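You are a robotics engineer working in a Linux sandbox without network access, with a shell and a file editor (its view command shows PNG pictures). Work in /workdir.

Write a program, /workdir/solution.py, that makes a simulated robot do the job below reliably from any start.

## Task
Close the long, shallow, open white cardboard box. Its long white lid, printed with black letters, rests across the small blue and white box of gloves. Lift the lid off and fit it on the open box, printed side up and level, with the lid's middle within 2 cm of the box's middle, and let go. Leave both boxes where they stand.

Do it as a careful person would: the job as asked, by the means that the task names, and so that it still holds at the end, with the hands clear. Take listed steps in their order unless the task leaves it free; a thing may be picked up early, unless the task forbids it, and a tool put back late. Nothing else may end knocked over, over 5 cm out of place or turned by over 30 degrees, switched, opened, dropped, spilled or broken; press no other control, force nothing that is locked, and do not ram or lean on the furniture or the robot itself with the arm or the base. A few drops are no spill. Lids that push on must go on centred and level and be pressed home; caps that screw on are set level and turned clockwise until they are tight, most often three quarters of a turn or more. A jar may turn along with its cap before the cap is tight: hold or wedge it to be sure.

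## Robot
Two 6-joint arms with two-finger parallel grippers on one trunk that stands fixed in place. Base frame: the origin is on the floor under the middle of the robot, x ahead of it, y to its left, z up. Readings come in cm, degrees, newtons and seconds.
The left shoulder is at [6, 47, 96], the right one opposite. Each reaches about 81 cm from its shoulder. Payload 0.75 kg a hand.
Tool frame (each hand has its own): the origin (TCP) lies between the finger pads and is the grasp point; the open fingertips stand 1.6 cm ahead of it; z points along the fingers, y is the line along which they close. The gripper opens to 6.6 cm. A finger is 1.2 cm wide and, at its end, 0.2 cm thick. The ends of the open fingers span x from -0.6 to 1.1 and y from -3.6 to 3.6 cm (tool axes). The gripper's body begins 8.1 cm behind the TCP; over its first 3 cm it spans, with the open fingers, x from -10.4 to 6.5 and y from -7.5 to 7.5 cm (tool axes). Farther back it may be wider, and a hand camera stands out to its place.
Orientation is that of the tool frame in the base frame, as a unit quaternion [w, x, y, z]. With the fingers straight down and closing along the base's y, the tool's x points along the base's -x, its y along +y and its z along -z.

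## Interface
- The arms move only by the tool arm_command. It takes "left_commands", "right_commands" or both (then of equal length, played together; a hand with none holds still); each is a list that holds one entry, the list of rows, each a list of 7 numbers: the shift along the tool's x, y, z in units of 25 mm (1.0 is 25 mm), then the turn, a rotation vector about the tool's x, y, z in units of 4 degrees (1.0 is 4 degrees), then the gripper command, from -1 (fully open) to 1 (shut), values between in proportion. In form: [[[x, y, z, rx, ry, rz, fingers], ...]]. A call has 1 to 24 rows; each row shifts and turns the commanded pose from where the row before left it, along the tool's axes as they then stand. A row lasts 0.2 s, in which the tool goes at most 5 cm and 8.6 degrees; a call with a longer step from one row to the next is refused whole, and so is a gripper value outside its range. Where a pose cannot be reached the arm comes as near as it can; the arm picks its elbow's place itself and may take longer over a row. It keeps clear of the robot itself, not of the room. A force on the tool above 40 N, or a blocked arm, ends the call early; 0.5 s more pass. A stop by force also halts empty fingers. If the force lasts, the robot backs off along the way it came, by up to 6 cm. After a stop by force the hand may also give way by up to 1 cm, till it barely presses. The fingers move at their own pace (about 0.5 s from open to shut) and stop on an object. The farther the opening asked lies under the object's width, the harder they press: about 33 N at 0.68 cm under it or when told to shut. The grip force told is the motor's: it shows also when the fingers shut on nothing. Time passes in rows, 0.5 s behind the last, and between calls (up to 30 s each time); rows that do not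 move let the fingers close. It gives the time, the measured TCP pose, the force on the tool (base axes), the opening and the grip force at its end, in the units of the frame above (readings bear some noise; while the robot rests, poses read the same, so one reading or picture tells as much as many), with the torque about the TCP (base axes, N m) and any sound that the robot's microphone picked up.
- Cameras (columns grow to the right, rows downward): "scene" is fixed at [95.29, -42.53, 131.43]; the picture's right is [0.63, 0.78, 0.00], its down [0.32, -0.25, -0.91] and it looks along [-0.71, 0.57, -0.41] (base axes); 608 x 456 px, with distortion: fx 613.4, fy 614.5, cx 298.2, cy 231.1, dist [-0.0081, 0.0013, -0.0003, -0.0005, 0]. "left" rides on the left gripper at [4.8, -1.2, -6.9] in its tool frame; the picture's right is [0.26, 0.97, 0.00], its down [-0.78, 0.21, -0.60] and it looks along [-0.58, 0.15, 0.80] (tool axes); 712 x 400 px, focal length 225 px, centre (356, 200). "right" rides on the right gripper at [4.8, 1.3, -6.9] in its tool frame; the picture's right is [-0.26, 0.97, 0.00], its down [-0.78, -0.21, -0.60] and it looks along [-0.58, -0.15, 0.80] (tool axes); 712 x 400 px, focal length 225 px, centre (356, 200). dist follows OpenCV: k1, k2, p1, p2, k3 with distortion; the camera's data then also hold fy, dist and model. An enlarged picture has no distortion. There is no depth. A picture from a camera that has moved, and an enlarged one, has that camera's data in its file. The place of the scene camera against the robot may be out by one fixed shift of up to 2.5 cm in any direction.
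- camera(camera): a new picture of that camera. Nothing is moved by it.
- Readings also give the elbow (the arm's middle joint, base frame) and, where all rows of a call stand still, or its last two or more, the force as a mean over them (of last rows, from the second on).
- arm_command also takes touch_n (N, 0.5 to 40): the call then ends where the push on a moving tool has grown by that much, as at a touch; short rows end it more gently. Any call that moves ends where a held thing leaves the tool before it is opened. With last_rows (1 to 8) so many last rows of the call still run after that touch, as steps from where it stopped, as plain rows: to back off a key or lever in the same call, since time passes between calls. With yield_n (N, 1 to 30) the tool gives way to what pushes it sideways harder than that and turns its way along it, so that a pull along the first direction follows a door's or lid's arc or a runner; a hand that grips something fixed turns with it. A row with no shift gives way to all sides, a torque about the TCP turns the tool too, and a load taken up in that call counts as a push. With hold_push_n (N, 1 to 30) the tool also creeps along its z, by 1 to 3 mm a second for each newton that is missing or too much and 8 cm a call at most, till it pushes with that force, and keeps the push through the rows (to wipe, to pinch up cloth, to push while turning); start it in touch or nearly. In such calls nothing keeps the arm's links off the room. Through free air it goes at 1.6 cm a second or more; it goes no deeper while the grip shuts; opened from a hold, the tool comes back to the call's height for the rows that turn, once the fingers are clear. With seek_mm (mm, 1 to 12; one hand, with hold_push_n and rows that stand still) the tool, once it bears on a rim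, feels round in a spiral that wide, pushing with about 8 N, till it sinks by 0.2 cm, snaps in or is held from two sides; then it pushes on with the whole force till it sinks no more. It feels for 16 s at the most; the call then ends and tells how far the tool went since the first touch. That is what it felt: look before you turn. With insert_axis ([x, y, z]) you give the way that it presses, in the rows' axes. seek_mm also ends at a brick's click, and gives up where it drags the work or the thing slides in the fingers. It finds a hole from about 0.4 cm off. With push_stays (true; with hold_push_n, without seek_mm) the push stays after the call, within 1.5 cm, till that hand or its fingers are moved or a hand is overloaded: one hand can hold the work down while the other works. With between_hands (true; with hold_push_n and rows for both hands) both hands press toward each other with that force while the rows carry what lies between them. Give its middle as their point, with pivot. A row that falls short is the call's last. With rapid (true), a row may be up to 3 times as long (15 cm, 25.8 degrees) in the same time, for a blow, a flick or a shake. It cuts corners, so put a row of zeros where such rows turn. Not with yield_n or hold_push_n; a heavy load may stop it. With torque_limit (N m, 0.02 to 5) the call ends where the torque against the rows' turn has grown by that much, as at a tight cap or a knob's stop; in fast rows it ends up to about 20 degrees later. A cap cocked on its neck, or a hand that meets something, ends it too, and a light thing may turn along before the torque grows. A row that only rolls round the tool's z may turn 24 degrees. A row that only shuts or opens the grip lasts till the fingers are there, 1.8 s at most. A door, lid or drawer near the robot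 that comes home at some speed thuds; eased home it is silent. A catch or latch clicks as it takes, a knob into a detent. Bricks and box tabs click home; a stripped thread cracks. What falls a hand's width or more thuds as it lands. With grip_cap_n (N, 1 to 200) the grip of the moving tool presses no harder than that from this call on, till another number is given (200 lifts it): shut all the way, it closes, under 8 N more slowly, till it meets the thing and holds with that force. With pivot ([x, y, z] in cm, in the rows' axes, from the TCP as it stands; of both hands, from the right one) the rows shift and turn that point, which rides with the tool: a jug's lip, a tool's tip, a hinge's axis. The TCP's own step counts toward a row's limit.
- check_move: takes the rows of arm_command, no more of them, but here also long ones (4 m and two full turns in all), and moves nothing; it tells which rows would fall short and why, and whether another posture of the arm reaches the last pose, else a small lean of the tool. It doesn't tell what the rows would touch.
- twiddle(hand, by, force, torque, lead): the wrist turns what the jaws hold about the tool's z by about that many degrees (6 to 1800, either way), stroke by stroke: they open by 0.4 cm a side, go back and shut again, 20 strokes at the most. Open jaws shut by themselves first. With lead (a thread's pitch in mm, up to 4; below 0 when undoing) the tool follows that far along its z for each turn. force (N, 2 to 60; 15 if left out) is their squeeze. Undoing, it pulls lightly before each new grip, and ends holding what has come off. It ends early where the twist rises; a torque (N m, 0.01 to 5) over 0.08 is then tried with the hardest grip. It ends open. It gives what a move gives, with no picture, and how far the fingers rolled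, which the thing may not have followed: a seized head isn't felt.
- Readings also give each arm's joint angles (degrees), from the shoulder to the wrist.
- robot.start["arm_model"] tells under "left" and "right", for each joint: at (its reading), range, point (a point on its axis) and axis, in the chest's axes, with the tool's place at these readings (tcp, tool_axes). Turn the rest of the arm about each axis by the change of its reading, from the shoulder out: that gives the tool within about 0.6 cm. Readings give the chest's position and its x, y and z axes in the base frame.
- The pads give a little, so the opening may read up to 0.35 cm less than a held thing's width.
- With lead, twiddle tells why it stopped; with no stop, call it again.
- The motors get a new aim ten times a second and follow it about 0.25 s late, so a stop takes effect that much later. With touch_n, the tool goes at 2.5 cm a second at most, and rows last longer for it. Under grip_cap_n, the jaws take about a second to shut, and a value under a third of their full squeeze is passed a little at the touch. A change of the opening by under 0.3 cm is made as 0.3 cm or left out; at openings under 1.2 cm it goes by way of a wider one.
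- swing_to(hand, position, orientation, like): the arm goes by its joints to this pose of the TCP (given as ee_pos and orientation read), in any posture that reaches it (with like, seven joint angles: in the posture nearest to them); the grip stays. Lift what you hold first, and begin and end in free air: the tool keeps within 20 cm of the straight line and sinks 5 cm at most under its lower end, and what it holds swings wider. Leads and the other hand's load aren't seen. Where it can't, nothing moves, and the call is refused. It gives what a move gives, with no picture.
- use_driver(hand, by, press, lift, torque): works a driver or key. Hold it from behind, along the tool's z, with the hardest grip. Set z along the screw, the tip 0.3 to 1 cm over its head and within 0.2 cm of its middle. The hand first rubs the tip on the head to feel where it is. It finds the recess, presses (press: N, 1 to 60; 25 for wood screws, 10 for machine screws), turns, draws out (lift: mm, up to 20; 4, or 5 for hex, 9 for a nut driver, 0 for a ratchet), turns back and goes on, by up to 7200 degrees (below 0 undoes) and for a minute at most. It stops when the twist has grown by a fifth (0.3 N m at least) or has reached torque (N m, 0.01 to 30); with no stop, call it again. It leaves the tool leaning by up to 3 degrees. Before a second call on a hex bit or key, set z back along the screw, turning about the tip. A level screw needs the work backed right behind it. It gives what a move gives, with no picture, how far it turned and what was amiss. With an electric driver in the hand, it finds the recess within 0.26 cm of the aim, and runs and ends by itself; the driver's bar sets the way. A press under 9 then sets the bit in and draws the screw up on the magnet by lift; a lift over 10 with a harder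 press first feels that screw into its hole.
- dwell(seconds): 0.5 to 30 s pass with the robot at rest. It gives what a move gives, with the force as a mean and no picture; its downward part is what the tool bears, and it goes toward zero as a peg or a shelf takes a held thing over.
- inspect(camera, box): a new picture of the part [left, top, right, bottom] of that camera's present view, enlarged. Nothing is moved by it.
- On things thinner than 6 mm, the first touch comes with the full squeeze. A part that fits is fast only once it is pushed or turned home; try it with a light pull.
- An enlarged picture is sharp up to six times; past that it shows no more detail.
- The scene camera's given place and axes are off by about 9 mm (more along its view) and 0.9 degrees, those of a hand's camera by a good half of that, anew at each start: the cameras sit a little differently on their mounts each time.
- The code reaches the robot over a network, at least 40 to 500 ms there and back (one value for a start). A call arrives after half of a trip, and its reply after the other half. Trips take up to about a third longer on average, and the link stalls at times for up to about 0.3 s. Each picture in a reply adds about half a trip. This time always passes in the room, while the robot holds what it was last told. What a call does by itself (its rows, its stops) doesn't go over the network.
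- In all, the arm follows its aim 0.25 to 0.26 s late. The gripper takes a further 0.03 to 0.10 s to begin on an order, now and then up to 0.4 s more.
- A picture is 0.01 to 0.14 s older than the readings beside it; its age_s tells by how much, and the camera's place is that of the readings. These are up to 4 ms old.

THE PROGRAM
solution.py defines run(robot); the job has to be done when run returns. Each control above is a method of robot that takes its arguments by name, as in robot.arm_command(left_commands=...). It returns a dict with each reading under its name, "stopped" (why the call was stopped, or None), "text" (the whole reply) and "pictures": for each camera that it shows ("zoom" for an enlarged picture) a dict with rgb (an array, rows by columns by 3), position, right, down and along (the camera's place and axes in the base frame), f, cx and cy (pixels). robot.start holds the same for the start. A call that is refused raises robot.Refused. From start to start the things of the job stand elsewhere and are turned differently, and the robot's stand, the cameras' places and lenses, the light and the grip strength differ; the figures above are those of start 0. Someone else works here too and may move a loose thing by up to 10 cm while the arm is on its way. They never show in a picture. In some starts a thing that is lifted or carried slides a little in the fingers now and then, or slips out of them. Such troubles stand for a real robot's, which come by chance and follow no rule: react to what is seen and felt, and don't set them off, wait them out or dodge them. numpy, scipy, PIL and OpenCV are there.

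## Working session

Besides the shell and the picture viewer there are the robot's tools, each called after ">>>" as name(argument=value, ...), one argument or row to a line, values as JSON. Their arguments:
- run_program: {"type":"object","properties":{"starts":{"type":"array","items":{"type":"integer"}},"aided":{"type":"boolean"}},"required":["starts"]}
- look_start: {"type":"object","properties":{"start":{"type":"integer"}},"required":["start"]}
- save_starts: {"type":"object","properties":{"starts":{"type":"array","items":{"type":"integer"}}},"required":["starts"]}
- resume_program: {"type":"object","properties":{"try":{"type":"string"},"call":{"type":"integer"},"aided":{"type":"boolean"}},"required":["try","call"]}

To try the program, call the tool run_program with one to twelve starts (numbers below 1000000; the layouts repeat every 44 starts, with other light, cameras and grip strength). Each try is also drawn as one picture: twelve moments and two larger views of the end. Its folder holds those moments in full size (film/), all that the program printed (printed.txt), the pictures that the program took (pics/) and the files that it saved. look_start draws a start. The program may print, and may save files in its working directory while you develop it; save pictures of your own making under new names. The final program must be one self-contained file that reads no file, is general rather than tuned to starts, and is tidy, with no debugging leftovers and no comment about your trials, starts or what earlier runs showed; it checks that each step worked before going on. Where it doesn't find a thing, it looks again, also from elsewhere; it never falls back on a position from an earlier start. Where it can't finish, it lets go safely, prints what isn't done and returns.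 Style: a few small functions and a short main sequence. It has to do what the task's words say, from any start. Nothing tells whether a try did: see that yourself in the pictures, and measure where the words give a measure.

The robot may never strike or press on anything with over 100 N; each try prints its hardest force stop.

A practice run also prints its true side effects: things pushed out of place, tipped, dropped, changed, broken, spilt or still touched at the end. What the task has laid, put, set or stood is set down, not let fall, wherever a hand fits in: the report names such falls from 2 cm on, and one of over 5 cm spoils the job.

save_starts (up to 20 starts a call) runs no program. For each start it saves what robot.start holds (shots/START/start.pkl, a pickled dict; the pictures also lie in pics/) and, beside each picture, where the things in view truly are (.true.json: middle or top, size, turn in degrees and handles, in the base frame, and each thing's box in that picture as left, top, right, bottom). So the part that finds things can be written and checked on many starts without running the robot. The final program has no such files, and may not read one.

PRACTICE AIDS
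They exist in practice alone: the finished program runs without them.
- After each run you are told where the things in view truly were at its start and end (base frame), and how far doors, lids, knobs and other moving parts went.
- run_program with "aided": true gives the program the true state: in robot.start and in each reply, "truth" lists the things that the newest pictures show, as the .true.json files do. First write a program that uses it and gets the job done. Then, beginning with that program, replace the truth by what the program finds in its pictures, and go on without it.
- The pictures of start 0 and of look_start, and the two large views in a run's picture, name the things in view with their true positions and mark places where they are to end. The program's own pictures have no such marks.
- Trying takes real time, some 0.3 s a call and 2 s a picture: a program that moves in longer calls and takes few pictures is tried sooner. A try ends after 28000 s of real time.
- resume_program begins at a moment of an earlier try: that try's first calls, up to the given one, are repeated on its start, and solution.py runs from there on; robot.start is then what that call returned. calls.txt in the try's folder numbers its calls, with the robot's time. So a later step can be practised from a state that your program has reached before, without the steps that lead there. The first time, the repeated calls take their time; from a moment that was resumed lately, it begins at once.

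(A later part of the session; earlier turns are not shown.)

>>> run_program(
  starts=[32,33,34,35,36,37,38,39,40,41,42,43],
)

```text
start 32: the program ran to its end; ended at 147 s after 104 calls; force stops 0; side effects: none; picture: runs/056_start32/film.png
truly, at the start (base frame, cm): chart paper box lid middle [42.6, -18.0, 98.2], turned 0.0 degrees; chart paper box middle [44.6, 5.6, 91.6], turned 14.0 degrees; box of nitrile gloves middle [42.6, -18.0, 93.3], turned -90.0 degrees
truly, at the end (base frame, cm): chart paper box lid middle [45.0, 5.8, 91.9], turned 16.0 degrees; chart paper box middle [44.9, 5.8, 91.6], turned 16.0 degrees; box of nitrile gloves middle [42.6, -18.0, 93.3], turned -90.0 degrees; warming bath return hose middle [62.3, 38.0, 128.3]; steel bath lid middle [51.5, 51.0, 120.7], turned -90.0 degrees
truly, parts that move: centrifuge lid turns from 0 (shut) to 100 (open) degrees: -0 at the start, -0 to -0 on the way, -0 at the end

start 33: the program ran to its end; ended at 193 s after 121 calls; force stops 0; side effects: none; picture: runs/056_start33/film.png
truly, at the start (base frame, cm): chart paper box lid middle [54.0, -26.4, 98.2], turned 0.0 degrees; chart paper box middle [49.0, 12.9, 91.6], turned -9.0 degrees; centrifuge power button middle [58.7, -61.4, 92.6], slid to -0.0 (shut 0.0, open 0.2); centrifuge speed knob middle [58.0, -56.0, 93.2], turned to 0.0 degrees (shut 0.0, open 270.0); box of nitrile gloves middle [54.0, -26.4, 93.3], turned -90.0 degrees
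truly, at the end (base frame, cm): chart paper box lid middle [49.8, 13.2, 91.9], turned -6.0 degrees; chart paper box middle [49.7, 13.2, 91.6], turned -6.0 degrees; box of nitrile gloves middle [54.0, -26.4, 93.3], turned -90.0 degrees
truly, parts that move: centrifuge power button slides from 0 (shut) to 2 (open) mm: -0 at the start, -0 to -0 on the way, -0 at the end; centrifuge speed knob turns from 0 (shut) to 270 (open) degrees: 0 at the start, 0 to 0 on the way, 0 at the end; centrifuge lid turns from 0 (shut) to 100 (open) degrees: -0 at the start, -0 to -0 on the way, -0 at the end

start 34: the program ran to its end; ended at 622 s after 444 calls; force stops 0; side effects: none; picture: runs/056_start34/film.png
truly, at the start (base frame, cm): chart paper box lid middle [49.0, -4.9, 98.2], turned 0.0 degrees; chart paper box middle [48.8, 24.0, 91.6], turned 17.0 degrees; centrifuge power button middle [53.7, -56.4, 92.6], slid to -0.0 (shut 0.0, open 0.2); centrifuge speed knob middle [53.1, -51.0, 93.2], turned to 0.0 degrees (shut 0.0, open 270.0); box of nitrile gloves middle [49.0, -4.9, 93.3], turned -90.0 degrees; centrifuge lid middle [67.9, -48.0, 107.6], turned to -0.0 degrees (shut 0.0, open 100.0); centrifuge middle [68.2, -48.0, 98.0], turned -90.0 degrees
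truly, at the end (base frame, cm): chart paper box lid middle [47.3, -13.1, 96.4], turned -25.0 degrees; chart paper box middle [46.1, 23.8, 91.6], turned 16.0 degrees; box of nitrile gloves middle [49.0, -4.9, 93.3], turned -90.0 degrees; warming bath return hose middle [62.3, 43.0, 128.3]; steel bath lid middle [51.5, 56.0, 120.7], turned -90.0 degrees; centrifuge lid middle [67.9, -48.0, 107.6], turned to -0.0 degrees (shut 0.0, open 100.0)
truly, parts that move: centrifuge power button slides from 0 (shut) to 2 (open) mm: -0 at the start, -0 to -0 on the way, -0 at the end; centrifuge speed knob turns from 0 (shut) to 270 (open) degrees: 0 at the start, 0 to 0 on the way, 0 at the end; centrifuge lid turns from 0 (shut) to 100 (open) degrees: -0 at the start, -0 to -0 on the way, -0 at the end
Trouble: the lid's far end would not go over the box
Trouble: the lid's far end would not go over the box
Trouble: the lid's far end would not go over the box
Trouble: the lid is nowhere to be seen
Trouble: the lid is nowhere to be seen
Trouble: the lid is nowhere to be seen
Not done: the lid is not seated on the box.

start 35: the program ran to its end; ended at 322 s after 167 calls; force stops 1, the hardest at 40 N; side effects: none; picture: runs/056_start35/film.png
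truly, at the start (base frame, cm): chart paper box lid middle [40.9, -13.0, 98.2], turned 0.0 degrees; chart paper box middle [35.4, 19.3, 91.6], turned 137.0 degrees; centrifuge speed knob middle [48.0, -51.0, 93.2], turned to 0.0 degrees (shut 0.0, open 270.0); centrifuge lid middle [62.9, -48.0, 107.6], turned to -0.0 degrees (shut 0.0, open 100.0); box of nitrile gloves middle [40.9, -13.0, 93.3], turned -90.0 degrees; centrifuge middle [63.2, -48.0, 98.0], turned -90.0 degrees; steel bath lid middle [46.5, 56.0, 120.7], turned -90.0 degrees
truly, at the end (base frame, cm): chart paper box lid middle [36.2, 16.7, 91.9], turned -40.0 degrees; chart paper box middle [36.2, 16.9, 91.6], turned 140.0 degrees; box of nitrile gloves middle [40.9, -13.0, 93.3], turned -90.0 degrees
truly, parts that move: centrifuge speed knob turns from 0 (shut) to 270 (open) degrees: 0 at the start, 0 to 0 on the way, 0 at the end; centrifuge lid turns from 0 (shut) to 100 (open) degrees: -0 at the start, -0 to -0 on the way, -0 at the end
Trouble: stopped in row 5 (left hand): the force on the tool passed its limit at 40 N (the readings are from after the stop); the commanded pose is now the measured one

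start 36: the program ran to its end; ended at 209 s after 119 calls; force stops 0; side effects: none; picture: runs/056_start36/film.png
truly, at the start (base frame, cm): chart paper box lid middle [60.9, -8.0, 98.2], turned 0.0 degrees; chart paper box middle [63.8, 15.7, 91.6], turned 4.0 degrees; box of nitrile gloves middle [60.9, -8.0, 93.3], turned -90.0 degrees
truly, at the end (base frame, cm): chart paper box lid middle [63.6, 16.0, 91.9], turned 5.0 degrees; chart paper box middle [63.5, 16.0, 91.6], turned 5.0 degrees; box of nitrile gloves middle [60.9, -8.0, 93.3], turned -90.0 degrees; warming bath return hose middle [62.3, 48.0, 128.3]
truly, parts that move: centrifuge lid turns from 0 (shut) to 100 (open) degrees: -0 at the start, -0 to -0 on the way, -0 at the end; centrifuge speed knob turns from 0 (shut) to 270 (open) degrees: 0 at the start, 0 to 0 on the way, 0 at the end

start 37: the program ran to its end; ended at 140 s after 98 calls; force stops 0; side effects: none; picture: runs/056_start37/film.png
truly, at the start (base frame, cm): chart paper box lid middle [54.0, -22.9, 98.2], turned 0.0 degrees; chart paper box middle [47.1, 15.8, 91.6], turned -161.0 degrees; centrifuge speed knob middle [58.1, -51.0, 93.2], turned to 0.0 degrees (shut 0.0, open 270.0); box of nitrile gloves middle [54.0, -22.9, 93.3], turned -90.0 degrees
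truly, at the end (base frame, cm): chart paper box lid middle [47.1, 16.3, 91.9], turned 20.0 degrees; chart paper box middle [47.0, 16.4, 91.6], turned -160.0 degrees; warming bath return hose middle [67.3, 43.0, 128.3]; steel bath lid middle [56.5, 56.0, 120.7], turned -90.0 degrees
truly, parts that move: centrifuge speed knob turns from 0 (shut) to 270 (open) degrees: 0 at the start, 0 to 0 on the way, 0 at the end; centrifuge lid turns from 0 (shut) to 100 (open) degrees: -0 at the start, -0 to -0 on the way, -0 at the end; centrifuge power button slides from 0 (shut) to 2 (open) mm: -0 at the start, -0 to -0 on the way, -0 at the end

start 38: the program ran to its end; ended at 224 s after 134 calls; force stops 0; side effects: none; picture: runs/056_start38/film.png
truly, at the start (base frame, cm): chart paper box lid middle [49.0, -9.0, 98.2], turned 0.0 degrees; chart paper box middle [41.4, 20.9, 91.6], turned 172.0 degrees; centrifuge power button middle [53.7, -56.4, 92.6], slid to -0.0 (shut 0.0, open 0.2); centrifuge speed knob middle [53.1, -51.0, 93.2], turned to 0.0 degrees (shut 0.0, open 270.0); centrifuge lid middle [67.9, -48.0, 107.6], turned to -0.0 degrees (shut 0.0, open 100.0); box of nitrile gloves middle [49.0, -9.0, 93.3], turned -90.0 degrees; centrifuge middle [68.2, -48.0, 98.0], turned -90.0 degrees
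truly, at the end (base frame, cm): chart paper box lid middle [41.2, 21.1, 91.9], turned -6.0 degrees; chart paper box middle [41.1, 21.1, 91.6], turned 174.0 degrees; box of nitrile gloves middle [49.0, -9.0, 93.3], turned -90.0 degrees
truly, parts that move: centrifuge power button slides from 0 (shut) to 2 (open) mm: -0 at the start, -0 to -0 on the way, -0 at the end; centrifuge speed knob turns from 0 (shut) to 270 (open) degrees: 0 at the start, 0 to 0 on the way, 0 at the end; centrifuge lid turns from 0 (shut) to 100 (open) degrees: -0 at the start, -0 to -0 on the way, -0 at the end
Trouble: it found no way there; nothing moved

start 39: the program ran to its end; ended at 213 s after 129 calls; force stops 0; side effects: none; picture: runs/056_start39/film.png
truly, at the start (base frame, cm): chart paper box lid middle [54.0, -10.9, 98.2], turned 0.0 degrees; chart paper box middle [48.1, 15.4, 91.6], turned 0.0 degrees; centrifuge power button middle [58.7, -61.4, 92.6], slid to -0.0 (shut 0.0, open 0.2); centrifuge speed knob middle [58.1, -56.0, 93.2], turned to 0.0 degrees (shut 0.0, open 270.0); box of nitrile gloves middle [54.0, -10.9, 93.3], turned -90.0 degrees; centrifuge lid middle [72.9, -53.0, 107.6], turned to -0.0 degrees (shut 0.0, open 100.0); centrifuge middle [73.2, -53.0, 98.0], turned -90.0 degrees
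truly, at the end (base frame, cm): chart paper box lid middle [47.8, 15.6, 91.9], turned 1.0 degrees; chart paper box middle [47.7, 15.6, 91.6], turned 1.0 degrees; box of nitrile gloves middle [54.0, -10.9, 93.3], turned -90.0 degrees
truly, parts that move: centrifuge power button slides from 0 (shut) to 2 (open) mm: -0 at the start, -0 to -0 on the way, -0 at the end; centrifuge speed knob turns from 0 (shut) to 270 (open) degrees: 0 at the start, 0 to 0 on the way, 0 at the end; centrifuge lid turns from 0 (shut) to 100 (open) degrees: -0 at the start, -0 to -0 on the way, -0 at the end

start 40: the program ran to its end; ended at 131 s after 90 calls; force stops 0; side effects: none; picture: runs/056_start40/film.png
truly, at the start (base frame, cm): chart paper box lid middle [55.8, -3.0, 98.2], turned 0.0 degrees; chart paper box middle [50.2, 26.3, 91.6], turned -4.0 degrees; centrifuge power button middle [53.7, -46.4, 92.6], slid to -0.0 (shut 0.0, open 0.2); centrifuge speed knob middle [53.0, -41.0, 93.2], turned to 0.0 degrees (shut 0.0, open 270.0); box of nitrile gloves middle [55.8, -3.0, 93.3], turned -90.0 degrees; centrifuge lid middle [67.9, -38.0, 107.6], turned to -0.0 degrees (shut 0.0, open 100.0); centrifuge middle [68.2, -38.0, 98.0], turned -90.0 degrees
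truly, at the end (base frame, cm): chart paper box lid middle [50.5, 26.4, 91.9], turned -3.0 degrees; chart paper box middle [50.4, 26.4, 91.6], turned -3.0 degrees; box of nitrile gloves middle [55.8, -3.0, 93.3], turned -90.0 degrees
truly, parts that move: centrifuge power button slides from 0 (shut) to 2 (open) mm: -0 at the start, -0 to -0 on the way, -0 at the end; centrifuge speed knob turns from 0 (shut) to 270 (open) degrees: 0 at the start, 0 to 0 on the way, 0 at the end; centrifuge lid turns from 0 (shut) to 100 (open) degrees: -0 at the start, -0 to -0 on the way, -0 at the end

start 41: the program ran to its end; ended at 149 s after 102 calls; force stops 0; side effects: none; picture: runs/056_start41/film.png
truly, at the start (base frame, cm): chart paper box lid middle [54.0, 2.4, 98.2], turned 0.0 degrees; chart paper box middle [61.1, 25.9, 91.6], turned -179.0 degrees; box of nitrile gloves middle [54.0, 2.4, 93.3], turned -90.0 degrees; steel bath lid middle [56.5, 56.0, 120.7], turned -90.0 degrees; warming bath return hose middle [67.3, 43.0, 128.3]
truly, at the end (base frame, cm): chart paper box lid middle [61.3, 26.7, 91.9], turned 2.0 degrees; chart paper box middle [61.2, 26.6, 91.6], turned -178.0 degrees; box of nitrile gloves middle [54.0, 2.4, 93.3], turned -90.0 degrees; steel bath lid middle [56.5, 56.0, 120.7], turned -90.0 degrees; warming bath return hose middle [67.3, 43.0, 128.3]
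truly, parts that move: centrifuge lid turns from 0 (shut) to 100 (open) degrees: -0 at the start, -0 to -0 on the way, -0 at the end; centrifuge speed knob turns from 0 (shut) to 270 (open) degrees: 0 at the start, 0 to 0 on the way, 0 at the end

start 42: the program ran to its end; ended at 137 s after 94 calls; force stops 0; side effects: none; picture: runs/056_start42/film.png
truly, at the start (base frame, cm): chart paper box lid middle [49.0, -21.0, 98.2], turned 0.0 degrees; chart paper box middle [49.0, 9.0, 91.6], turned -165.0 degrees; centrifuge lid middle [67.9, -53.0, 107.6], turned to -0.0 degrees (shut 0.0, open 100.0)
truly, at the end (base frame, cm): chart paper box lid middle [49.4, 9.0, 91.9], turned 17.0 degrees; chart paper box middle [49.3, 9.0, 91.6], turned -163.0 degrees; box of nitrile gloves middle [49.0, -21.0, 93.3], turned -90.0 degrees; steel bath lid middle [51.5, 51.0, 120.7], turned -90.0 degrees
truly, parts that move: centrifuge lid turns from 0 (shut) to 100 (open) degrees: -0 at the start, -0 to -0 on the way, -0 at the end

start 43: the simulator could not run this start; take another
```

View /workdir/runs/056_start34/film.png

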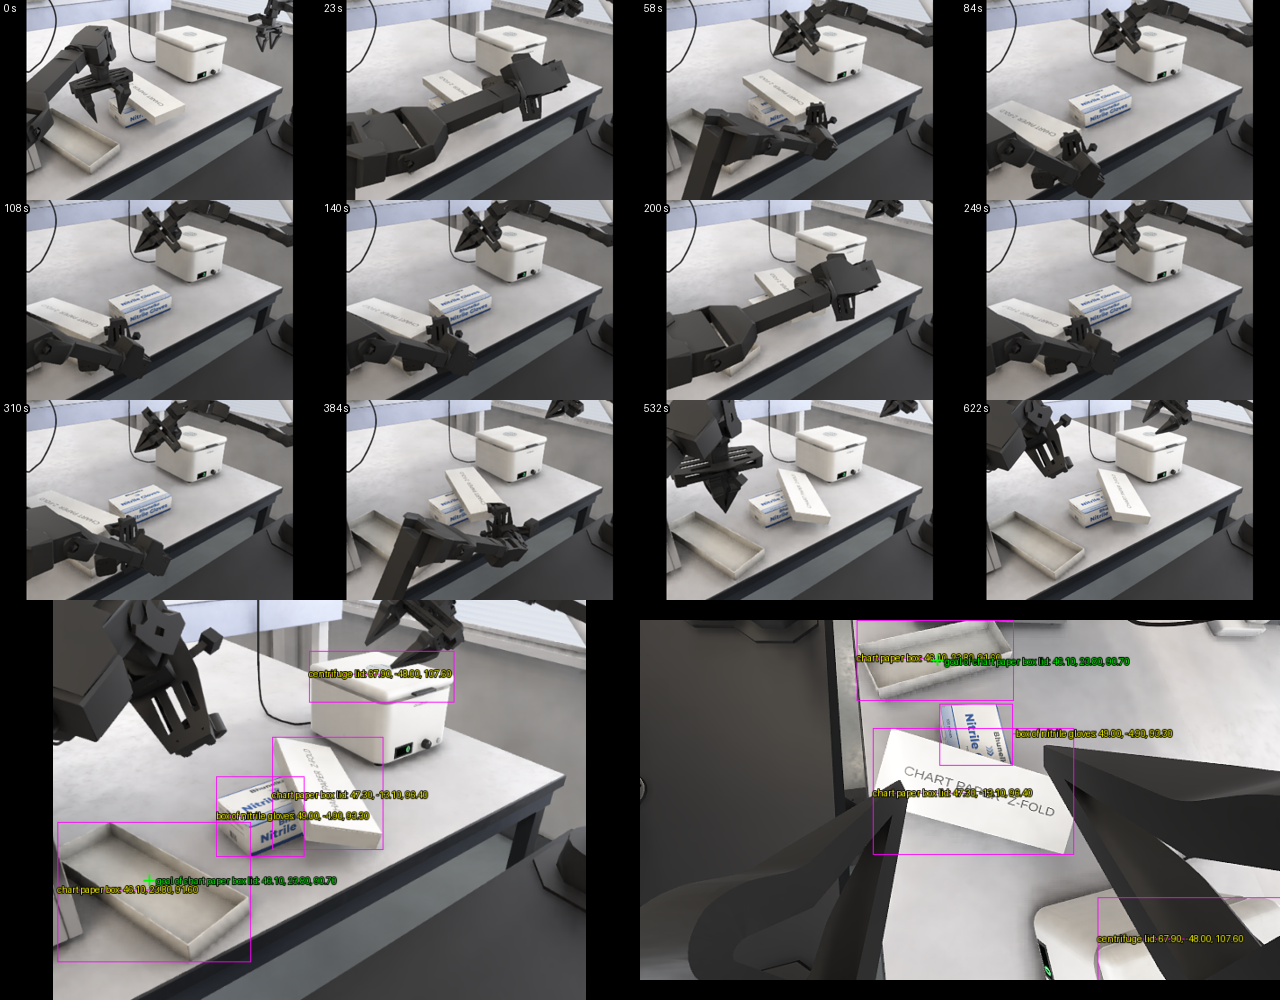

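View /workdir/runs/056_start35/film.png

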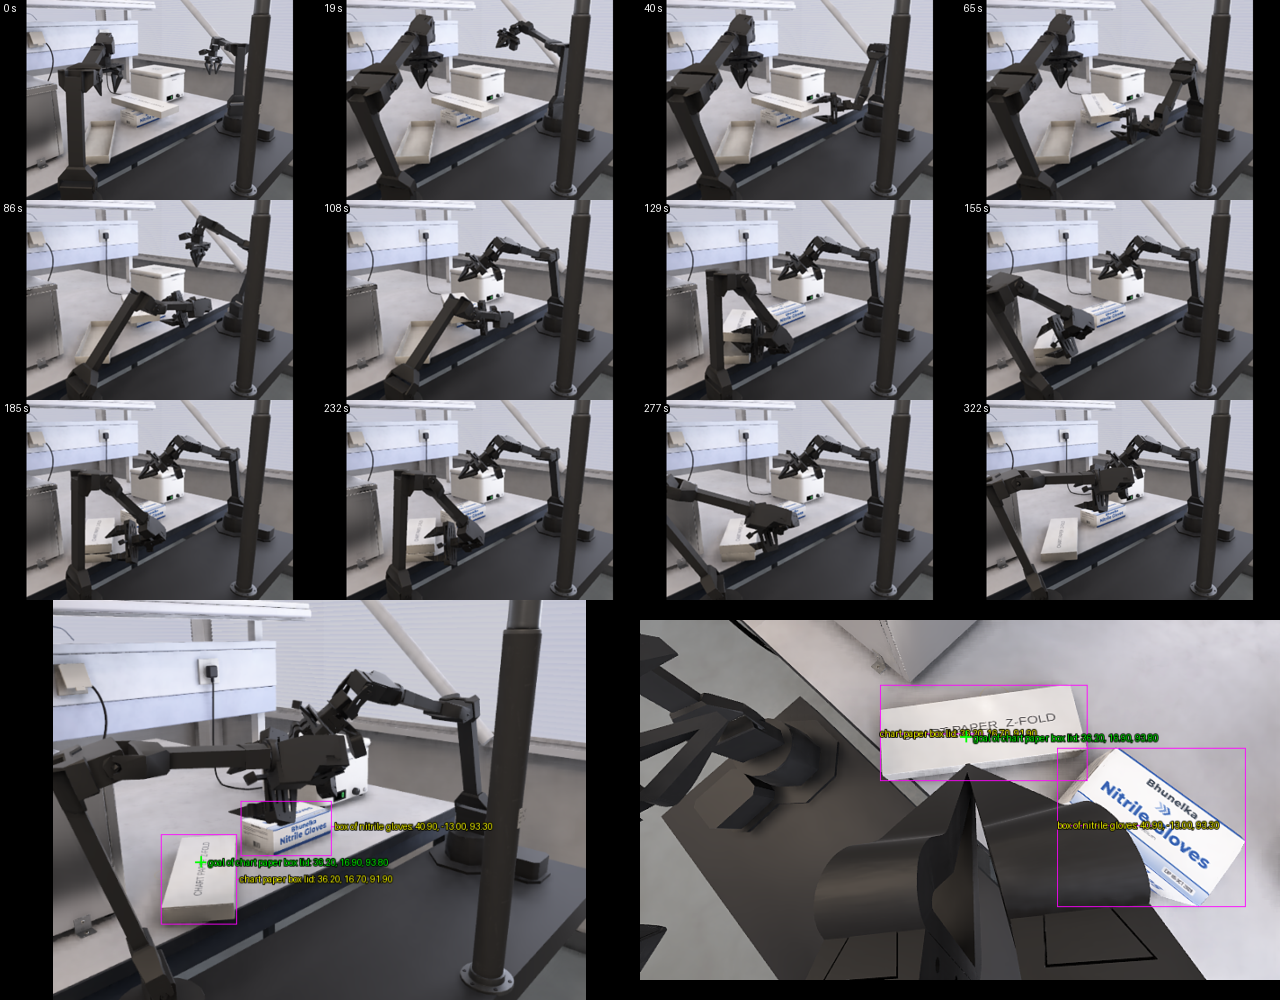

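```bash
cd /workdir && cp final.py final_056.py && cp dev/main.py dev/main_056.py && ls runs/056_start34 runs/056_start34/pics | head -100; cat dev/hooks.py; cat mk.sh lg.sh; cat dev/ed.py; cat dev/rec.py
```

```text
runs/056_start34:
calls.txt
film
film.png
pics
printed.txt
solution.py

runs/056_start34/pics:
000_left.json
000_left.png
000_right.json
000_right.png
000_scene.json
000_scene.png
010_zoom.json
010_zoom.png
011_zoom.json
011_zoom.png
013_zoom.json
013_zoom.png
014_zoom.json
014_zoom.png
019_zoom.json
019_zoom.png
020_zoom.json
020_zoom.png
024_zoom.json
024_zoom.png
026_zoom.json
026_zoom.png
030_zoom.json
030_zoom.png
035_zoom.json
035_zoom.png
038_zoom.json
038_zoom.png
046_zoom.json
046_zoom.png
047_zoom.json
047_zoom.png
051_zoom.json
051_zoom.png
052_zoom.json
052_zoom.png
057_zoom.json
057_zoom.png
059_zoom.json
059_zoom.png
062_zoom.json
062_zoom.png
064_zoom.json
064_zoom.png
066_zoom.json
066_zoom.png
069_zoom.json
069_zoom.png
071_zoom.json
071_zoom.png
074_zoom.json
074_zoom.png
076_zoom.json
076_zoom.png
079_zoom.json
079_zoom.png
080_zoom.json
080_zoom.png
082_zoom.json
082_zoom.png
083_zoom.json
083_zoom.png
086_zoom.json
086_zoom.png
089_zoom.json
089_zoom.png
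091_zoom.json
091_zoom.png
093_zoom.json
093_zoom.png
096_zoom.json
096_zoom.png
098_zoom.json
098_zoom.png
100_zoom.json
100_zoom.png
103_zoom.json
103_zoom.png
105_zoom.json
105_zoom.png
107_zoom.json
107_zoom.png
110_zoom.json
110_zoom.png
112_zoom.json
112_zoom.png
113_zoom.json
113_zoom.png
116_zoom.json
116_zoom.png
118_zoom.json

import pickle
np.set_printoptions(precision=2, suppress=True, linewidth=200)
D = dict(n=0, truth={}, log=None, calls=0)
def say(*a):
    print(*a, file=D['log'], flush=True)
def tpose(name):
    t = D['truth'].get(name)
    if not t: return None
    return frame(np.array(t['centre']) + [0, 0, t['size'][2] / 2], [0, 0, t['yaw']])
def tstr():
    return ' '.join((f"L{t['centre']} y{t['yaw']:.0f} t{t['tilt']} z{t['foot_top_z']}" if n[-3:] == 'lid' else f"B{t['centre'][:2]} y{t['yaw']:.1f}").replace(', ', ' ') for n, t in D['truth'].items() if n.startswith('chart'))
def pstr(T):
    y, p, r = Rot.from_matrix(T[:3, :3]).as_euler('ZYX', degrees=True)
    return f'{T[:3,3]} ypr {y:.1f} {p:.1f} {r:.1f}'
def save(view, items, tag):
    im = view.picture['rgb'][:, :, ::-1].copy()
    for edges, pose, col in items:
        if pose is None: continue
        if isinstance(edges, np.ndarray): edges = carton_edges(edges, apply(inv(pose), view.eye))
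        for a, b, s in edges:
            ok = apply(inv(view.pose) @ pose, np.linspace(a, b, 40))[:, 2] > 1
            if ok.sum() > 1:
                p = np.clip(view.project(pose, np.linspace(a, b, 40)[ok]), -5000, 5000)
                cv2.line(im, tuple((p[0] * 16).astype(int).tolist()), tuple((p[-1] * 16).astype(int).tolist()), col, 1, cv2.LINE_AA, 4)
    cv2.imwrite(f"d{D['n']:02d}_{tag}.jpg", im)
    pickle.dump(dict(pic=view.picture, pose=view.pose, items=items, truth=dict(D['truth'])), open(f"d{D['n']:02d}_{tag}.pkl", 'wb'))
def note(what, **k):
    if what == 'start':
        D['log'] = open('log.txt', 'w'); D['truth'] = {t['name']: t for t in k['robot'].start.get('truth', [])}; say(tstr())
    elif what == 'look':
        D['n'] += 1; D['truth'].update({t['name']: t for t in k['reply'].get('truth', [])})
    elif what == 'find':
        size, pose, view = k['size'], k['pose'], k['view']; name = 'lid' if size is LID else 'box'
        say(f"{D['n']} find {name} m{k['match']:.2f} sat{(view.grey>253).mean():.2f}", '' if pose is None else pstr(pose), '' if pose is None or D.get('exp') is None else f"off {apply(inv(D['exp'])@pose,NEAR_END)-NEAR_END}"); D['exp'] = None
        save(view, [(size, pose, (0, 0, 255))], name)
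    elif what == 'call':
        a = k['arm']; D.setdefault('rec', []).append(dict(name=a.name, rows=k['rows'], pose=a.pose, q=a.reply[a.name + '_joint angles'], t=a.reply['time_s'], stopped=a.reply['stopped'], f=a.reply[a.name + '_contact_force']))
        pickle.dump(D['rec'], open('rec.pkl', 'wb'))
    elif what == 'moved':
        D.setdefault('mv', []).append((k['shift'], *(k['arm'].pose - k['goal'])[:3, 3], norm(turn_of(inv(k['goal']) @ k['arm'].pose)), k['arm'].reply['time_s'])); np.save('mv.npy', D['mv'])
    elif what == 'expect':
        D['exp'] = k['pose']
    elif what == 'see':
        save(k['view'], [(LID, k['lid'], (0, 0, 255)), (BOX, k['box'], (0, 200, 0))], 'lid')
    elif what == 'fingers':
        say(f"{D['n']} fingers m{k['match']:.2f}", pstr(inv(k['arm'].pose) @ k['seen']))
        save(k['view'], [(finger_edges(k['arm'].width), k['seen'], (0, 0, 255))], 'fing')
    elif what == 'near':
        say(f"{D['n']} near m{k['match']:.2f} v{k['in_view']:.2f} off", pstr(k['off']))
        save(k['view'], [(LID, k['pose'], (0, 0, 255))], 'near')
    elif what == 'state':
        a = k['arm']; D['truth'].update({t['name']: t for t in a.reply.get('truth', [])})
        say(k['tag'], a.reply['time_s'], a.pose[:3, 3], f"s{np.degrees(np.arcsin(-a.pose[2,2])):.0f}", 'w', a.width, a.reply[a.name + '_finger_force'], tstr())
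    elif what == 'steer':
        c = k['carrier']; rel = c.lid
        F = apply(rel, corners(LID, -LID[2])); say('  steer far', F[[0, 3]].mean(0) - [17.9, 0, 0], 'near', F[[1, 2]].mean(0) + [17.9, 0, 0], pstr(rel).split('ypr')[1], f"gap {gap(rel, k['goal']):.2f} w {c.arm.width} bite {(inv(c.in_hand)[0,3]+17.9+1.6):.1f}", tstr())
    elif what == 'plan':
        say('plan', k['name'], k['tag'], pstr(k['lid']), pstr(k['box']))
    elif what == 'end':
        say('end', pstr(k['rel']), tstr())
    else:
        say(what, *(f'{a}={pstr(v) if getattr(v, "shape", 0) == (4, 4) else v}' for a, v in k.items()))
cd /workdir; cat dev/main.py dev/hooks.py > solution.py; python3 -m py_compile solution.py
# usage: sh lg.sh run from-pattern starts...
r=$1; p=$2; shift; shift
for s in "$@"; do echo == $s; grep '^plan' runs/${r}_start$s/log.txt | cut -c1-32; sed -n "/$p/,\$p" runs/${r}_start$s/log.txt | grep -v 'see box\|find lid m0.[89]\|find lid m1' | sed 's/  */ /g; s/steer //; s/\[ /[/g; s/ \]/]/g' | cut -c1-200; done
s=open('/workdir/dev/main.py').read()
def rep(a,b):
    global s
    assert s.count(a)>=1,a
    s=s.replace(a,b)
def block(a,b,new):
    global s
    i=s.index(a); j=s.index(b,i); s=s[:i]+new+s[j:]
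def done():
    open('/workdir/dev/main.py','w').write(s)
    import os; os.system('sh /workdir/mk.sh')
import pickle,numpy as np,sys
np.set_printoptions(precision=2,suppress=True,linewidth=200)
r=pickle.load(open(sys.argv[1]+'/rec.pkl','rb'))
for c in r[int(sys.argv[2]):int(sys.argv[3])]: print(c['name'][0],c['t'],c['pose'][:3,3],'lead',(c['rows']-c['pose'])[:3,3],'s%.0f'%np.degrees(np.arcsin(-c['pose'][2,2])),c['f'],c['q'][:4])
```

```bash
cd /workdir && sh mk.sh && grep -n "# DEV" dev/main.py | cut -c1-170
```

```text
46:def note(what, **kwargs):  # DEV
47:    pass  # DEV
112:        self.picture = picture  # DEV
270:    note("find", size=size, match=match, view=view, pose=pose)  # DEV
291:    note("expect", pose=expected)  # DEV
314:    note("near", view=view, pose=pose, match=match, in_view=0, off=inv(lid @ to_wall) @ pose @ to_wall)  # DEV
358:        note("call", arm=self, rows=aim)  # DEV
399:            note("moved", arm=self, goal=goal, shift=shift)  # DEV
428:        note("look", arm=self, reply=reply)  # DEV
671:                note("see", view=self.view, lid=lid, box=self.box)  # DEV
679:        note("stands", match=round(match, 2), in_view=round(in_view, 2))  # DEV
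687:    note("fingers", view=view, arm=arm, seen=seen, match=match)  # DEV
729:    note("state", tag="pinched", arm=arm)  # DEV
752:        note("trouble", text=str(trouble))  # DEV
775:    note("state", tag="set back", arm=arm)  # DEV
782:        note("plan", name=way.hand, tag=(way.hold, way.swivel), lid=way.lid, box=way.box)  # DEV
794:        note("state", tag="left", arm=holder)  # DEV
821:            note("steer", carrier=self, goal=goal)  # DEV
851:    note("state", tag="opened %.1f" % rise, arm=arm)  # DEV
857:        note("state", tag="tilt", arm=arm)  # DEV
869:    note("squarest", hold=hold, margin=margin)  # DEV
887:    note("state", tag="before", arm=arm)  # DEV
889:    note("state", tag="touch", arm=arm)  # DEV
891:    note("state", tag="closed", arm=arm)  # DEV
895:    note("state", tag="rock", arm=arm)  # DEV
900:    note("state", tag="away", arm=arm)  # DEV
910:    note("state", tag="lifted", arm=holder)  # DEV
953:        note("end", rel=lid)  # DEV
975:    note("start", robot=robot)  # DEV
```

>>> run_program(
  starts=[34,35,38],
  aided=true,
)

```text
start 34: the program ran to its end; ended at 605 s after 446 calls; force stops 0; side effects: none; picture: runs/057_start34/film.png
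truly, at the start (base frame, cm): chart paper box lid middle [49.0, -4.9, 98.2], turned 0.0 degrees; chart paper box middle [48.8, 24.0, 91.6], turned 17.0 degrees; centrifuge power button middle [53.7, -56.4, 92.6], slid to -0.0 (shut 0.0, open 0.2); centrifuge speed knob middle [53.1, -51.0, 93.2], turned to 0.0 degrees (shut 0.0, open 270.0); box of nitrile gloves middle [49.0, -4.9, 93.3], turned -90.0 degrees; centrifuge lid middle [67.9, -48.0, 107.6], turned to -0.0 degrees (shut 0.0, open 100.0); centrifuge middle [68.2, -48.0, 98.0], turned -90.0 degrees
truly, at the end (base frame, cm): chart paper box lid middle [47.6, -12.0, 96.6], turned -22.0 degrees; chart paper box middle [45.8, 23.8, 91.6], turned 17.0 degrees; box of nitrile gloves middle [49.0, -4.9, 93.3], turned -90.0 degrees; warming bath return hose middle [62.3, 43.0, 128.3]; steel bath lid middle [51.5, 56.0, 120.7], turned -90.0 degrees; centrifuge lid middle [67.9, -48.0, 107.6], turned to -0.0 degrees (shut 0.0, open 100.0)
truly, parts that move: centrifuge power button slides from 0 (shut) to 2 (open) mm: -0 at the start, -0 to -0 on the way, -0 at the end; centrifuge speed knob turns from 0 (shut) to 270 (open) degrees: 0 at the start, 0 to 0 on the way, 0 at the end; centrifuge lid turns from 0 (shut) to 100 (open) degrees: -0 at the start, -0 to -0 on the way, -0 at the end
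Trouble: the lid's far end would not go over the box
Trouble: the lid's far end would not go over the box
Trouble: the lid's far end would not go over the box
Trouble: the lid is nowhere to be seen
Trouble: the lid is nowhere to be seen
Trouble: the lid is nowhere to be seen
Not done: the lid is not seated on the box.

start 35: the program ran to its end; ended at 237 s after 130 calls; force stops 1, the hardest at 40 N; side effects: none; picture: runs/057_start35/film.png
truly, at the start (base frame, cm): chart paper box lid middle [40.9, -13.0, 98.2], turned 0.0 degrees; chart paper box middle [35.4, 19.3, 91.6], turned 137.0 degrees; centrifuge speed knob middle [48.0, -51.0, 93.2], turned to 0.0 degrees (shut 0.0, open 270.0); centrifuge lid middle [62.9, -48.0, 107.6], turned to -0.0 degrees (shut 0.0, open 100.0); box of nitrile gloves middle [40.9, -13.0, 93.3], turned -90.0 degrees; centrifuge middle [63.2, -48.0, 98.0], turned -90.0 degrees; steel bath lid middle [46.5, 56.0, 120.7], turned -90.0 degrees
truly, at the end (base frame, cm): chart paper box lid middle [38.0, 19.2, 91.9], turned -40.0 degrees; chart paper box middle [38.0, 19.3, 91.6], turned 140.0 degrees; box of nitrile gloves middle [40.9, -13.0, 93.3], turned -90.0 degrees; steel bath lid middle [46.5, 56.0, 120.7], turned -90.0 degrees
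truly, parts that move: centrifuge speed knob turns from 0 (shut) to 270 (open) degrees: 0 at the start, 0 to 0 on the way, 0 at the end; centrifuge lid turns from 0 (shut) to 100 (open) degrees: -0 at the start, -0 to -0 on the way, -0 at the end
Trouble: stopped in row 4 (left hand): the force on the tool passed its limit at 40 N (the readings are from after the stop); the commanded pose is now the measured one

start 38: the program ran to its end; ended at 185 s after 107 calls; force stops 0; side effects: none; picture: runs/057_start38/film.png
truly, at the start (base frame, cm): chart paper box lid middle [49.0, -9.0, 98.2], turned 0.0 degrees; chart paper box middle [41.4, 20.9, 91.6], turned 172.0 degrees; centrifuge power button middle [53.7, -56.4, 92.6], slid to -0.0 (shut 0.0, open 0.2); centrifuge speed knob middle [53.1, -51.0, 93.2], turned to 0.0 degrees (shut 0.0, open 270.0); centrifuge lid middle [67.9, -48.0, 107.6], turned to -0.0 degrees (shut 0.0, open 100.0); box of nitrile gloves middle [49.0, -9.0, 93.3], turned -90.0 degrees; centrifuge middle [68.2, -48.0, 98.0], turned -90.0 degrees
truly, at the end (base frame, cm): chart paper box lid middle [41.1, 21.1, 91.9], turned -5.0 degrees; chart paper box middle [41.0, 21.1, 91.6], turned 175.0 degrees; box of nitrile gloves middle [49.0, -9.0, 93.3], turned -90.0 degrees
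truly, parts that move: centrifuge power button slides from 0 (shut) to 2 (open) mm: -0 at the start, -0 to -0 on the way, -0 at the end; centrifuge speed knob turns from 0 (shut) to 270 (open) degrees: 0 at the start, 0 to 0 on the way, 0 at the end; centrifuge lid turns from 0 (shut) to 100 (open) degrees: -0 at the start, -0 to -0 on the way, -0 at the end
```

```bash
cd /workdir && head -75 runs/057_start34/log.txt | sed 's/  */ /g; s/\[ /[/g; s/ \]/]/g' | cut -c1-210; grep -n "stands\|plan\|trouble\|set back" runs/057_start34/log.txt | cut -c1-200
```

```text
L[49.0 -4.9 98.2] y0 t0 z[96.6 99.9] B[48.8 24.0] y17.0
0 fingers m0.95 [0.51 0.17 0.19] ypr 0.1 -0.0 -0.1
0 fingers m0.91 [-0.05 0.54 -0.22] ypr 0.4 -0.1 -0.3
1 find box m0.79 sat0.00 [48.76 24.35 93.72] ypr 17.5 -2.0 0.2 
2 find box m0.78 sat0.00 [48.79 24.35 93.72] ypr 17.5 -2.0 0.2 
3 find lid m0.95 sat0.00 [49.07 -4.59 100.62] ypr 1.2 -2.1 0.8 
4 find lid m0.91 sat0.00 [49.08 -4.54 100.65] ypr 1.3 -2.0 0.1 
plan left ((0, -30, -1), 0) [47.97 -4.64 100.17] ypr 1.3 -0.0 0.0 [47.62 23.84 92.92] ypr 17.5 -0.0 0.0
5 fingers m0.88 [0.11 0.06 -0.01] ypr -0.3 -0.1 0.0
6 find lid m0.84 sat0.00 [49.5 -6.12 100.43] ypr -0.2 -0.4 -2.6 off [1.51 -1.12 0.15]
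7 find lid m0.91 sat0.00 [48.9 -6.32 99.63] ypr -1.7 0.7 -1.7 off [-0.63 0.29 -0.45]
8 near m0.71 v0.00 off [0.29 0.45 -0.28] ypr -1.3 3.1 0.4
9 near m0.79 v0.00 off [-0.2 0.03 0.1] ypr 0.8 -1.7 -0.0
pinched 41.2 [31.49 -5.22 97.97] s7 w 3.34 33.3 L[49.0 -4.8 98.4] y0 t2 z[96.3 100.6] B[48.8 24.0] y17.0
10 find box m0.85 sat0.00 [48.89 24.09 93.09] ypr 17.6 -1.6 0.2 
11 find box m0.77 sat0.00 [48.89 24.09 93.11] ypr 17.6 -1.7 0.1 
12 find box m0.84 sat0.00 [48.93 24.03 92.97] ypr 17.4 -1.8 0.4 
13 find box m0.77 sat0.00 [48.93 24.01 93.05] ypr 17.5 -1.7 0.1 
lifted 54.6 [31.26 -5.29 101.41] s2 w 3.27 33.0 L[48.7 -4.7 103.0] y1 t5 z[99.6 106.3] B[48.8 24.0] y17.0
14 find lid m0.96 sat0.00 [46.54 20.8 104.46] ypr 21.5 -6.5 -0.1 off [-0.9 0.11 -0.23]
 steer far [-2.07 -1.04 10.73] near [-1.76 -3.52 6.69] 4.0 -6.5 -0.1 gap 4.23 w 3.27 bite 2.7 L[47.3 21.2 103.3] y20 t7 z[99.5 107.2] B[48.8 24.0] y17.0
15 find lid m0.95 sat0.00 [48.2 20.53 102.85] ypr 18.2 -2.2 -0.6 off [0.02 -0.01 -0.07]
 steer far [-0.68 -2.87 7.76] near [-0.65 -3.3 6.42] 0.7 -2.2 -0.6 gap 0.72 w 3.27 bite 2.7 L[48.9 20.8 101.7] y17 t3 z[99.3 104.2] B[48.8 24.0] y17.0
16 find lid m0.93 sat0.00 [49.71 21.52 100.83] ypr 19.1 2.8 6.3 off [0. -0.04 -0.05]
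 steer far [0.75 -1.72 4.21] near [0.81 -2.7 5.98] 1.6 2.8 6.3 gap 0.78 w 3.27 bite 2.7 L[50.2 22.0 99.7] y18 t7 z[96.6 102.9] B[48.8 24.0] y17.0
stands match=0.69 in_view=0.25
17 find lid m0.94 sat0.00 [50.02 22.11 100.15] ypr 19.8 6.4 7.2 off [0.02 0.08 -0.18]
 steer far [0.91 -1. 2.42] near [1.17 -2.41 6.44] 2.3 6.4 7.2 gap 0.48 w 3.27 bite 2.7 L[50.4 22.5 99.1] y19 t10 z[94.8 103.5] B[48.8 24.0] y17.0
18 find lid m0.95 sat0.00 [49.72 21.61 98.99] ypr 18.7 6.3 6.8 off [-0.07 -0.05 0.]
 steer far [0.51 -1.73 1.31] near [0.74 -2.48 5.23] 1.2 6.3 6.8 gap 0.85 w 3.23 bite 2.7 L[50.2 22.0 98.0] y18 t9 z[93.7 102.2] B[48.8 24.0] y17.0
19 find lid m0.95 sat0.01 [49.76 22.09 98.67] ypr 19.3 6.4 7.1 off [0.01 0.03 -0.]
 steer far [0.67 -1.1 0.94] near [0.92 -2.2 4.95] 1.8 6.4 7.1 gap 0.40 w 3.23 bite 2.7 L[50.2 22.5 97.6] y18 t10 z[93.3 102.0] B[48.8 24.0] y17.0
20 find lid m0.91 sat0.00 [49.35 22.6 98.02] ypr 19.5 6.0 7.1 off [-0.02 -0.01 0.03]
 steer far [0.47 -0.43 0.43] near [0.68 -1.64 4.17] 1.9 6.0 7.1 gap 0.07 w 3.23 bite 2.7 L[49.8 23.0 97.0] y18 t9 z[92.8 101.2] B[48.8 24.0] y17.0
21 find lid m0.94 sat0.00 [48.37 22.88 96.72] ypr 18.3 5.8 7.2 off [-0.05 -0.07 0.11]
 steer far [-0.34 -0.2 -0.8] near [-0.16 -0.71 2.8] 0.8 5.8 7.2 gap 1.17 w 3.19 bite 2.8 L[48.8 23.4 95.7] y17 t9 z[91.5 99.8] B[48.5 24.0] y16.0
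22 find lid m0.94 sat0.00 [47.99 23.22 97.04] ypr 18.1 4.8 1.7 off [0.01 0.04 0.01]
 steer far [-0.52 -0.16 -0.22] near [-0.39 -0.5 2.79] 0.5 4.8 1.7 gap 2.48 w 3.19 bite 2.8 L[48.5 23.6 96.0] y17 t5 z[92.7 99.2] B[48.3 24.0] y17.0
23 find lid m0.93 sat0.00 [49.08 22.85 99.2] ypr 19.3 6.7 3.7 off [0.07 0.12 -0.01]
 steer far [0.23 -0.34 1.37] near [0.49 -1.48 5.56] 1.8 6.7 3.7 gap 3.83 w 3.19 bite 2.7 L[49.5 23.2 98.2] y18 t7 z[94.1 102.2] B[48.3 24.0] y17.0
24 find lid m0.96 sat0.00 [48.2 19.94 102.68] ypr 17.2 -2.2 1.0 off [-0.04 -0.05 0.17]
 steer far [-0.85 -3.66 7.6] near [-0.82 -3.48 6.23] -0.3 -2.2 1.0 gap 0.36 w 3.19 bite 2.7 L[48.8 20.3 101.6] y16 t3 z[99.0 104.2] B[48.3 24.0] y17.0
25 find box m0.84 sat0.00 [48.47 23.96 93.01] ypr 17.5 -1.8 0.2 
26 find box m0.78 sat0.00 [48.48 23.98 93.02] ypr 17.6 -1.7 0.0 
27 find lid m0.96 sat0.00 [47.75 19.39 102.85] ypr 17.1 -1.9 -0.1 off [0.02 0.1 0.03]
 steer far [-0.97 -4.31 7.71] near [-0.95 -4. 6.51] -0.5 -1.9 -0.1 gap 0.81 w 3.15 bite 2.7 L[48.4 19.7 101.7] y16 t2 z[99.3 104.2] B[48.3 24.0] y17.0
28 find lid m0.95 sat0.00 [48.93 22.15 101.] ypr 19.8 2.6 6.6 off [-0.09 0.03 -0.14]
 steer far [0.7 -0.83 4.46] near [0.76 -2.17 6.11] 2.1 2.6 6.6 gap 0.59 w 3.15 bite 2.8 L[49.5 22.6 99.9] y19 t7 z[96.8 103.0] B[48.3 24.0] y17.0
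stands match=0.73 in_view=0.36
29 find lid m0.92 sat0.00 [49.65 21.99 100.22] ypr 19.4 6.0 7.2 off [0.05 0.01 -0.08]
 steer far [1.07 -1.28 2.66] near [1.28 -2.39 6.39] 1.8 6.0 7.2 gap 0.19 w 3.15 bite 2.7 L[50.1 22.4 99.2] y18 t9 z[95.0 103.4] B[48.3 24.0] y17.0
30 find lid m0.95 sat0.00 [49.25 22.02 98.67] ypr 19.5 6.6 7.0 off [-0. -0.04 -0.01]
 steer far [0.65 -1.14 0.94] near [0.9 -2.27 5.02] 1.8 6.6 7.0 gap 0.41 w 3.15 bite 2.7 L[49.7 22.5 97.6] y18 t9 z[93.3 101.9] B[48.3 24.0] y17.0
31 find lid m0.90 sat0.00 [48.85 22.51 97.87] ypr 19.6 6.3 7.1 off [-0.04 0.01 0.1]
 steer far [0.43 -0.5 0.22] near [0.67 -1.71 4.12] 2.0 6.3 7.1 gap 0.19 w 3.15 bite 2.8 L[49.3 23.0 96.8] y18 t9 z[92.6 101.0] B[48.3 24.0] y17.0
32 find lid m0.94 sat0.00 [47.82 22.9 96.69] ypr 18.3 5.7 7.3 off [-0.02 -0.04 -0.01]
 steer far [-0.37 -0.21 -0.79] near [-0.19 -0.6 2.79] 0.6 5.7 7.3 gap 1.19 w 3.12 bite 2.8 L[48.3 23.4 95.7] y17 t9 z[91.5 99.8] B[48.0 24.0] y16.0
33 find lid m0.94 sat0.00 [47.53 23.19 97.04] ypr 18.2 4.9 1.7 off [-0.04 0.02 0.07]
 steer far [-0.48 -0.19 -0.22] near [-0.34 -0.53 2.86] 0.6 4.9 1.7 gap 2.49 w 3.12 bite 2.8 L[48.1 23.6 96.0] y17 t5 z[92.7 99.3] B[47.9 24.0] y16.0
34 find lid m0.93 sat0.01 [48.48 22.83 99.42] ypr 19.3 6.0 4.5 off [0.09 0.14 -0.04]
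 steer far [0.21 -0.32 1.84] near [0.42 -1.36 5.58] 1.7 6.0 4.5 gap 3.27 w 3.12 bite 2.7 L[49.0 23.2 98.4] y18 t7 z[94.5 102.3] B[47.9 24.0] y16.0
35 find lid m0.97 sat0.00 [47.72 19.87 102.74] ypr 17.4 -2.5 0.9 off [0.02 -0.03 0.17]
 steer far [-0.83 -3.72 7.77] near [-0.8 -3.55 6.24] -0.3 -2.5 0.9 gap 0.29 w 3.12 bite 2.7 L[48.4 20.2 101.7] y16 t3 z[98.9 104.4] B[47.9 24.0] y16.0
36 find box m0.85 sat0.00 [48.07 23.97 93.01] ypr 17.5 -1.6 0.1 
37 find box m0.80 sat0.00 [48.05 23.97 93.] ypr 17.4 -1.8 0.2 
38 find lid m0.96 sat0.00 [47.16 18.79 102.71] ypr 16.7 -2.2 -0.1 off [0. -0.05 -0.03]
 steer far [-1.25 -4.79 7.76] near [-1.22 -4.32 6.37] -0.8 -2.2 -0.1 gap 1.36 w 3.08 bite 2.7 L[47.8 19.2 101.7] y15 t3 z[99.1 104.2] B[47.9 24.0] y16.0
39 find lid m0.96 sat0.00 [48.51 21.99 101.12] ypr 19.5 2.2 6.1 off [-0.07 0.01 -0.16]
 steer far [0.72 -0.9 4.82] near [0.77 -2.21 6.17] 2.1 2.2 6.1 gap 0.42 w 3.08 bite 2.8 L[49.1 22.5 100.1] y18 t7 z[97.2 103.0] B[47.9 24.0] y16.0
stands match=0.74 in_view=0.37
40 find lid m0.92 sat0.00 [49.23 21.93 99.94] ypr 19.3 6.4 7.3 off [0.05 -0.02 -0.07]
 steer far [1.05 -1.2 2.34] near [1.3 -2.34 6.35] 1.8 6.4 7.3 gap 0.49 w 3.08 bite 2.7 L[49.7 22.5 99.0] y18 t10 z[94.7 103.3] B[47.9 24.0] y16.0
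41 find lid m0.95 sat0.00 [48.74 21.89 98.56] ypr 19.1 6.7 7.4 off [-0.07 -0.06 0.03]
 steer far [0.55 -1.14 0.87] near [0.81 -2.18 5.07] 1.7 6.7 7.4 gap 0.56 w 3.08 bite 2.8 L[49.2 22.5 97.6] y18 t10 z[93.2 102.0] B[47.9 24.0] y16.0
42 find lid m0.88 sat0.00 [48.74 22.09 98.75] ypr 19.7 6.0 7.0 off [-0.02 -0.07 0.15]
8:plan left ((0, -30, -1), 0) [ 47.97  -4.64 100.17] ypr 1.3 -0.0 0.0 [47.62 23.84 92.92] ypr 17.5 -0.0 0.0
26:stands match=0.69 in_view=0.25
49:stands match=0.73 in_view=0.36
70:stands match=0.74 in_view=0.37
89:set back 155.8 [31.29 -5.25 98.52] s5 w 3.15 32.6 L[48.5 -7.6 98.3] y-9 t1 z[96.4 100.2] B[47.5 24.0] y16.0
90:trouble text=the lid's far end would not go over the box
102:plan left ((-3, -15, 1), 0) [47.94 -7.63 99.76] ypr -8.4 -0.0 0.0 [46.33 23.74 93.01] ypr 17.4 -0.0 0.0
122:stands match=0.87 in_view=0.26
145:stands match=0.77 in_view=0.4
166:stands match=0.75 in_view=0.42
183:set back 336.2 [30.77 -8.78 99.23] s1 w 3.08 31.5 L[48.6 -9.8 98.3] y-18 t1 z[96.2 100.4] B[46.7 23.9] y16.0
184:trouble text=the lid's far end would not go over the box
189:plan left ((0, 0, 1), 0) [47.57 -9.96 99.75] ypr -16.6 -0.0 0.0 [45.63 23.68 92.98] ypr 17.4 -0.0 0.0
207:stands match=0.98 in_view=0.23
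230:stands match=0.77 in_view=0.38
253:stands match=0.8 in_view=0.34
274:set back 498.2 [31.63 -4.83 98.84] s2 w 3.15 33.1 L[47.7 -11.6 98.3] y-24 t0 z[96.5 100.0] B[45.8 23.8] y17.0
275:trouble text=the lid's far end would not go over the box
292:trouble text=the lid is nowhere to be seen
310:trouble text=the lid is nowhere to be seen
325:trouble text=the lid is nowhere to be seen
```

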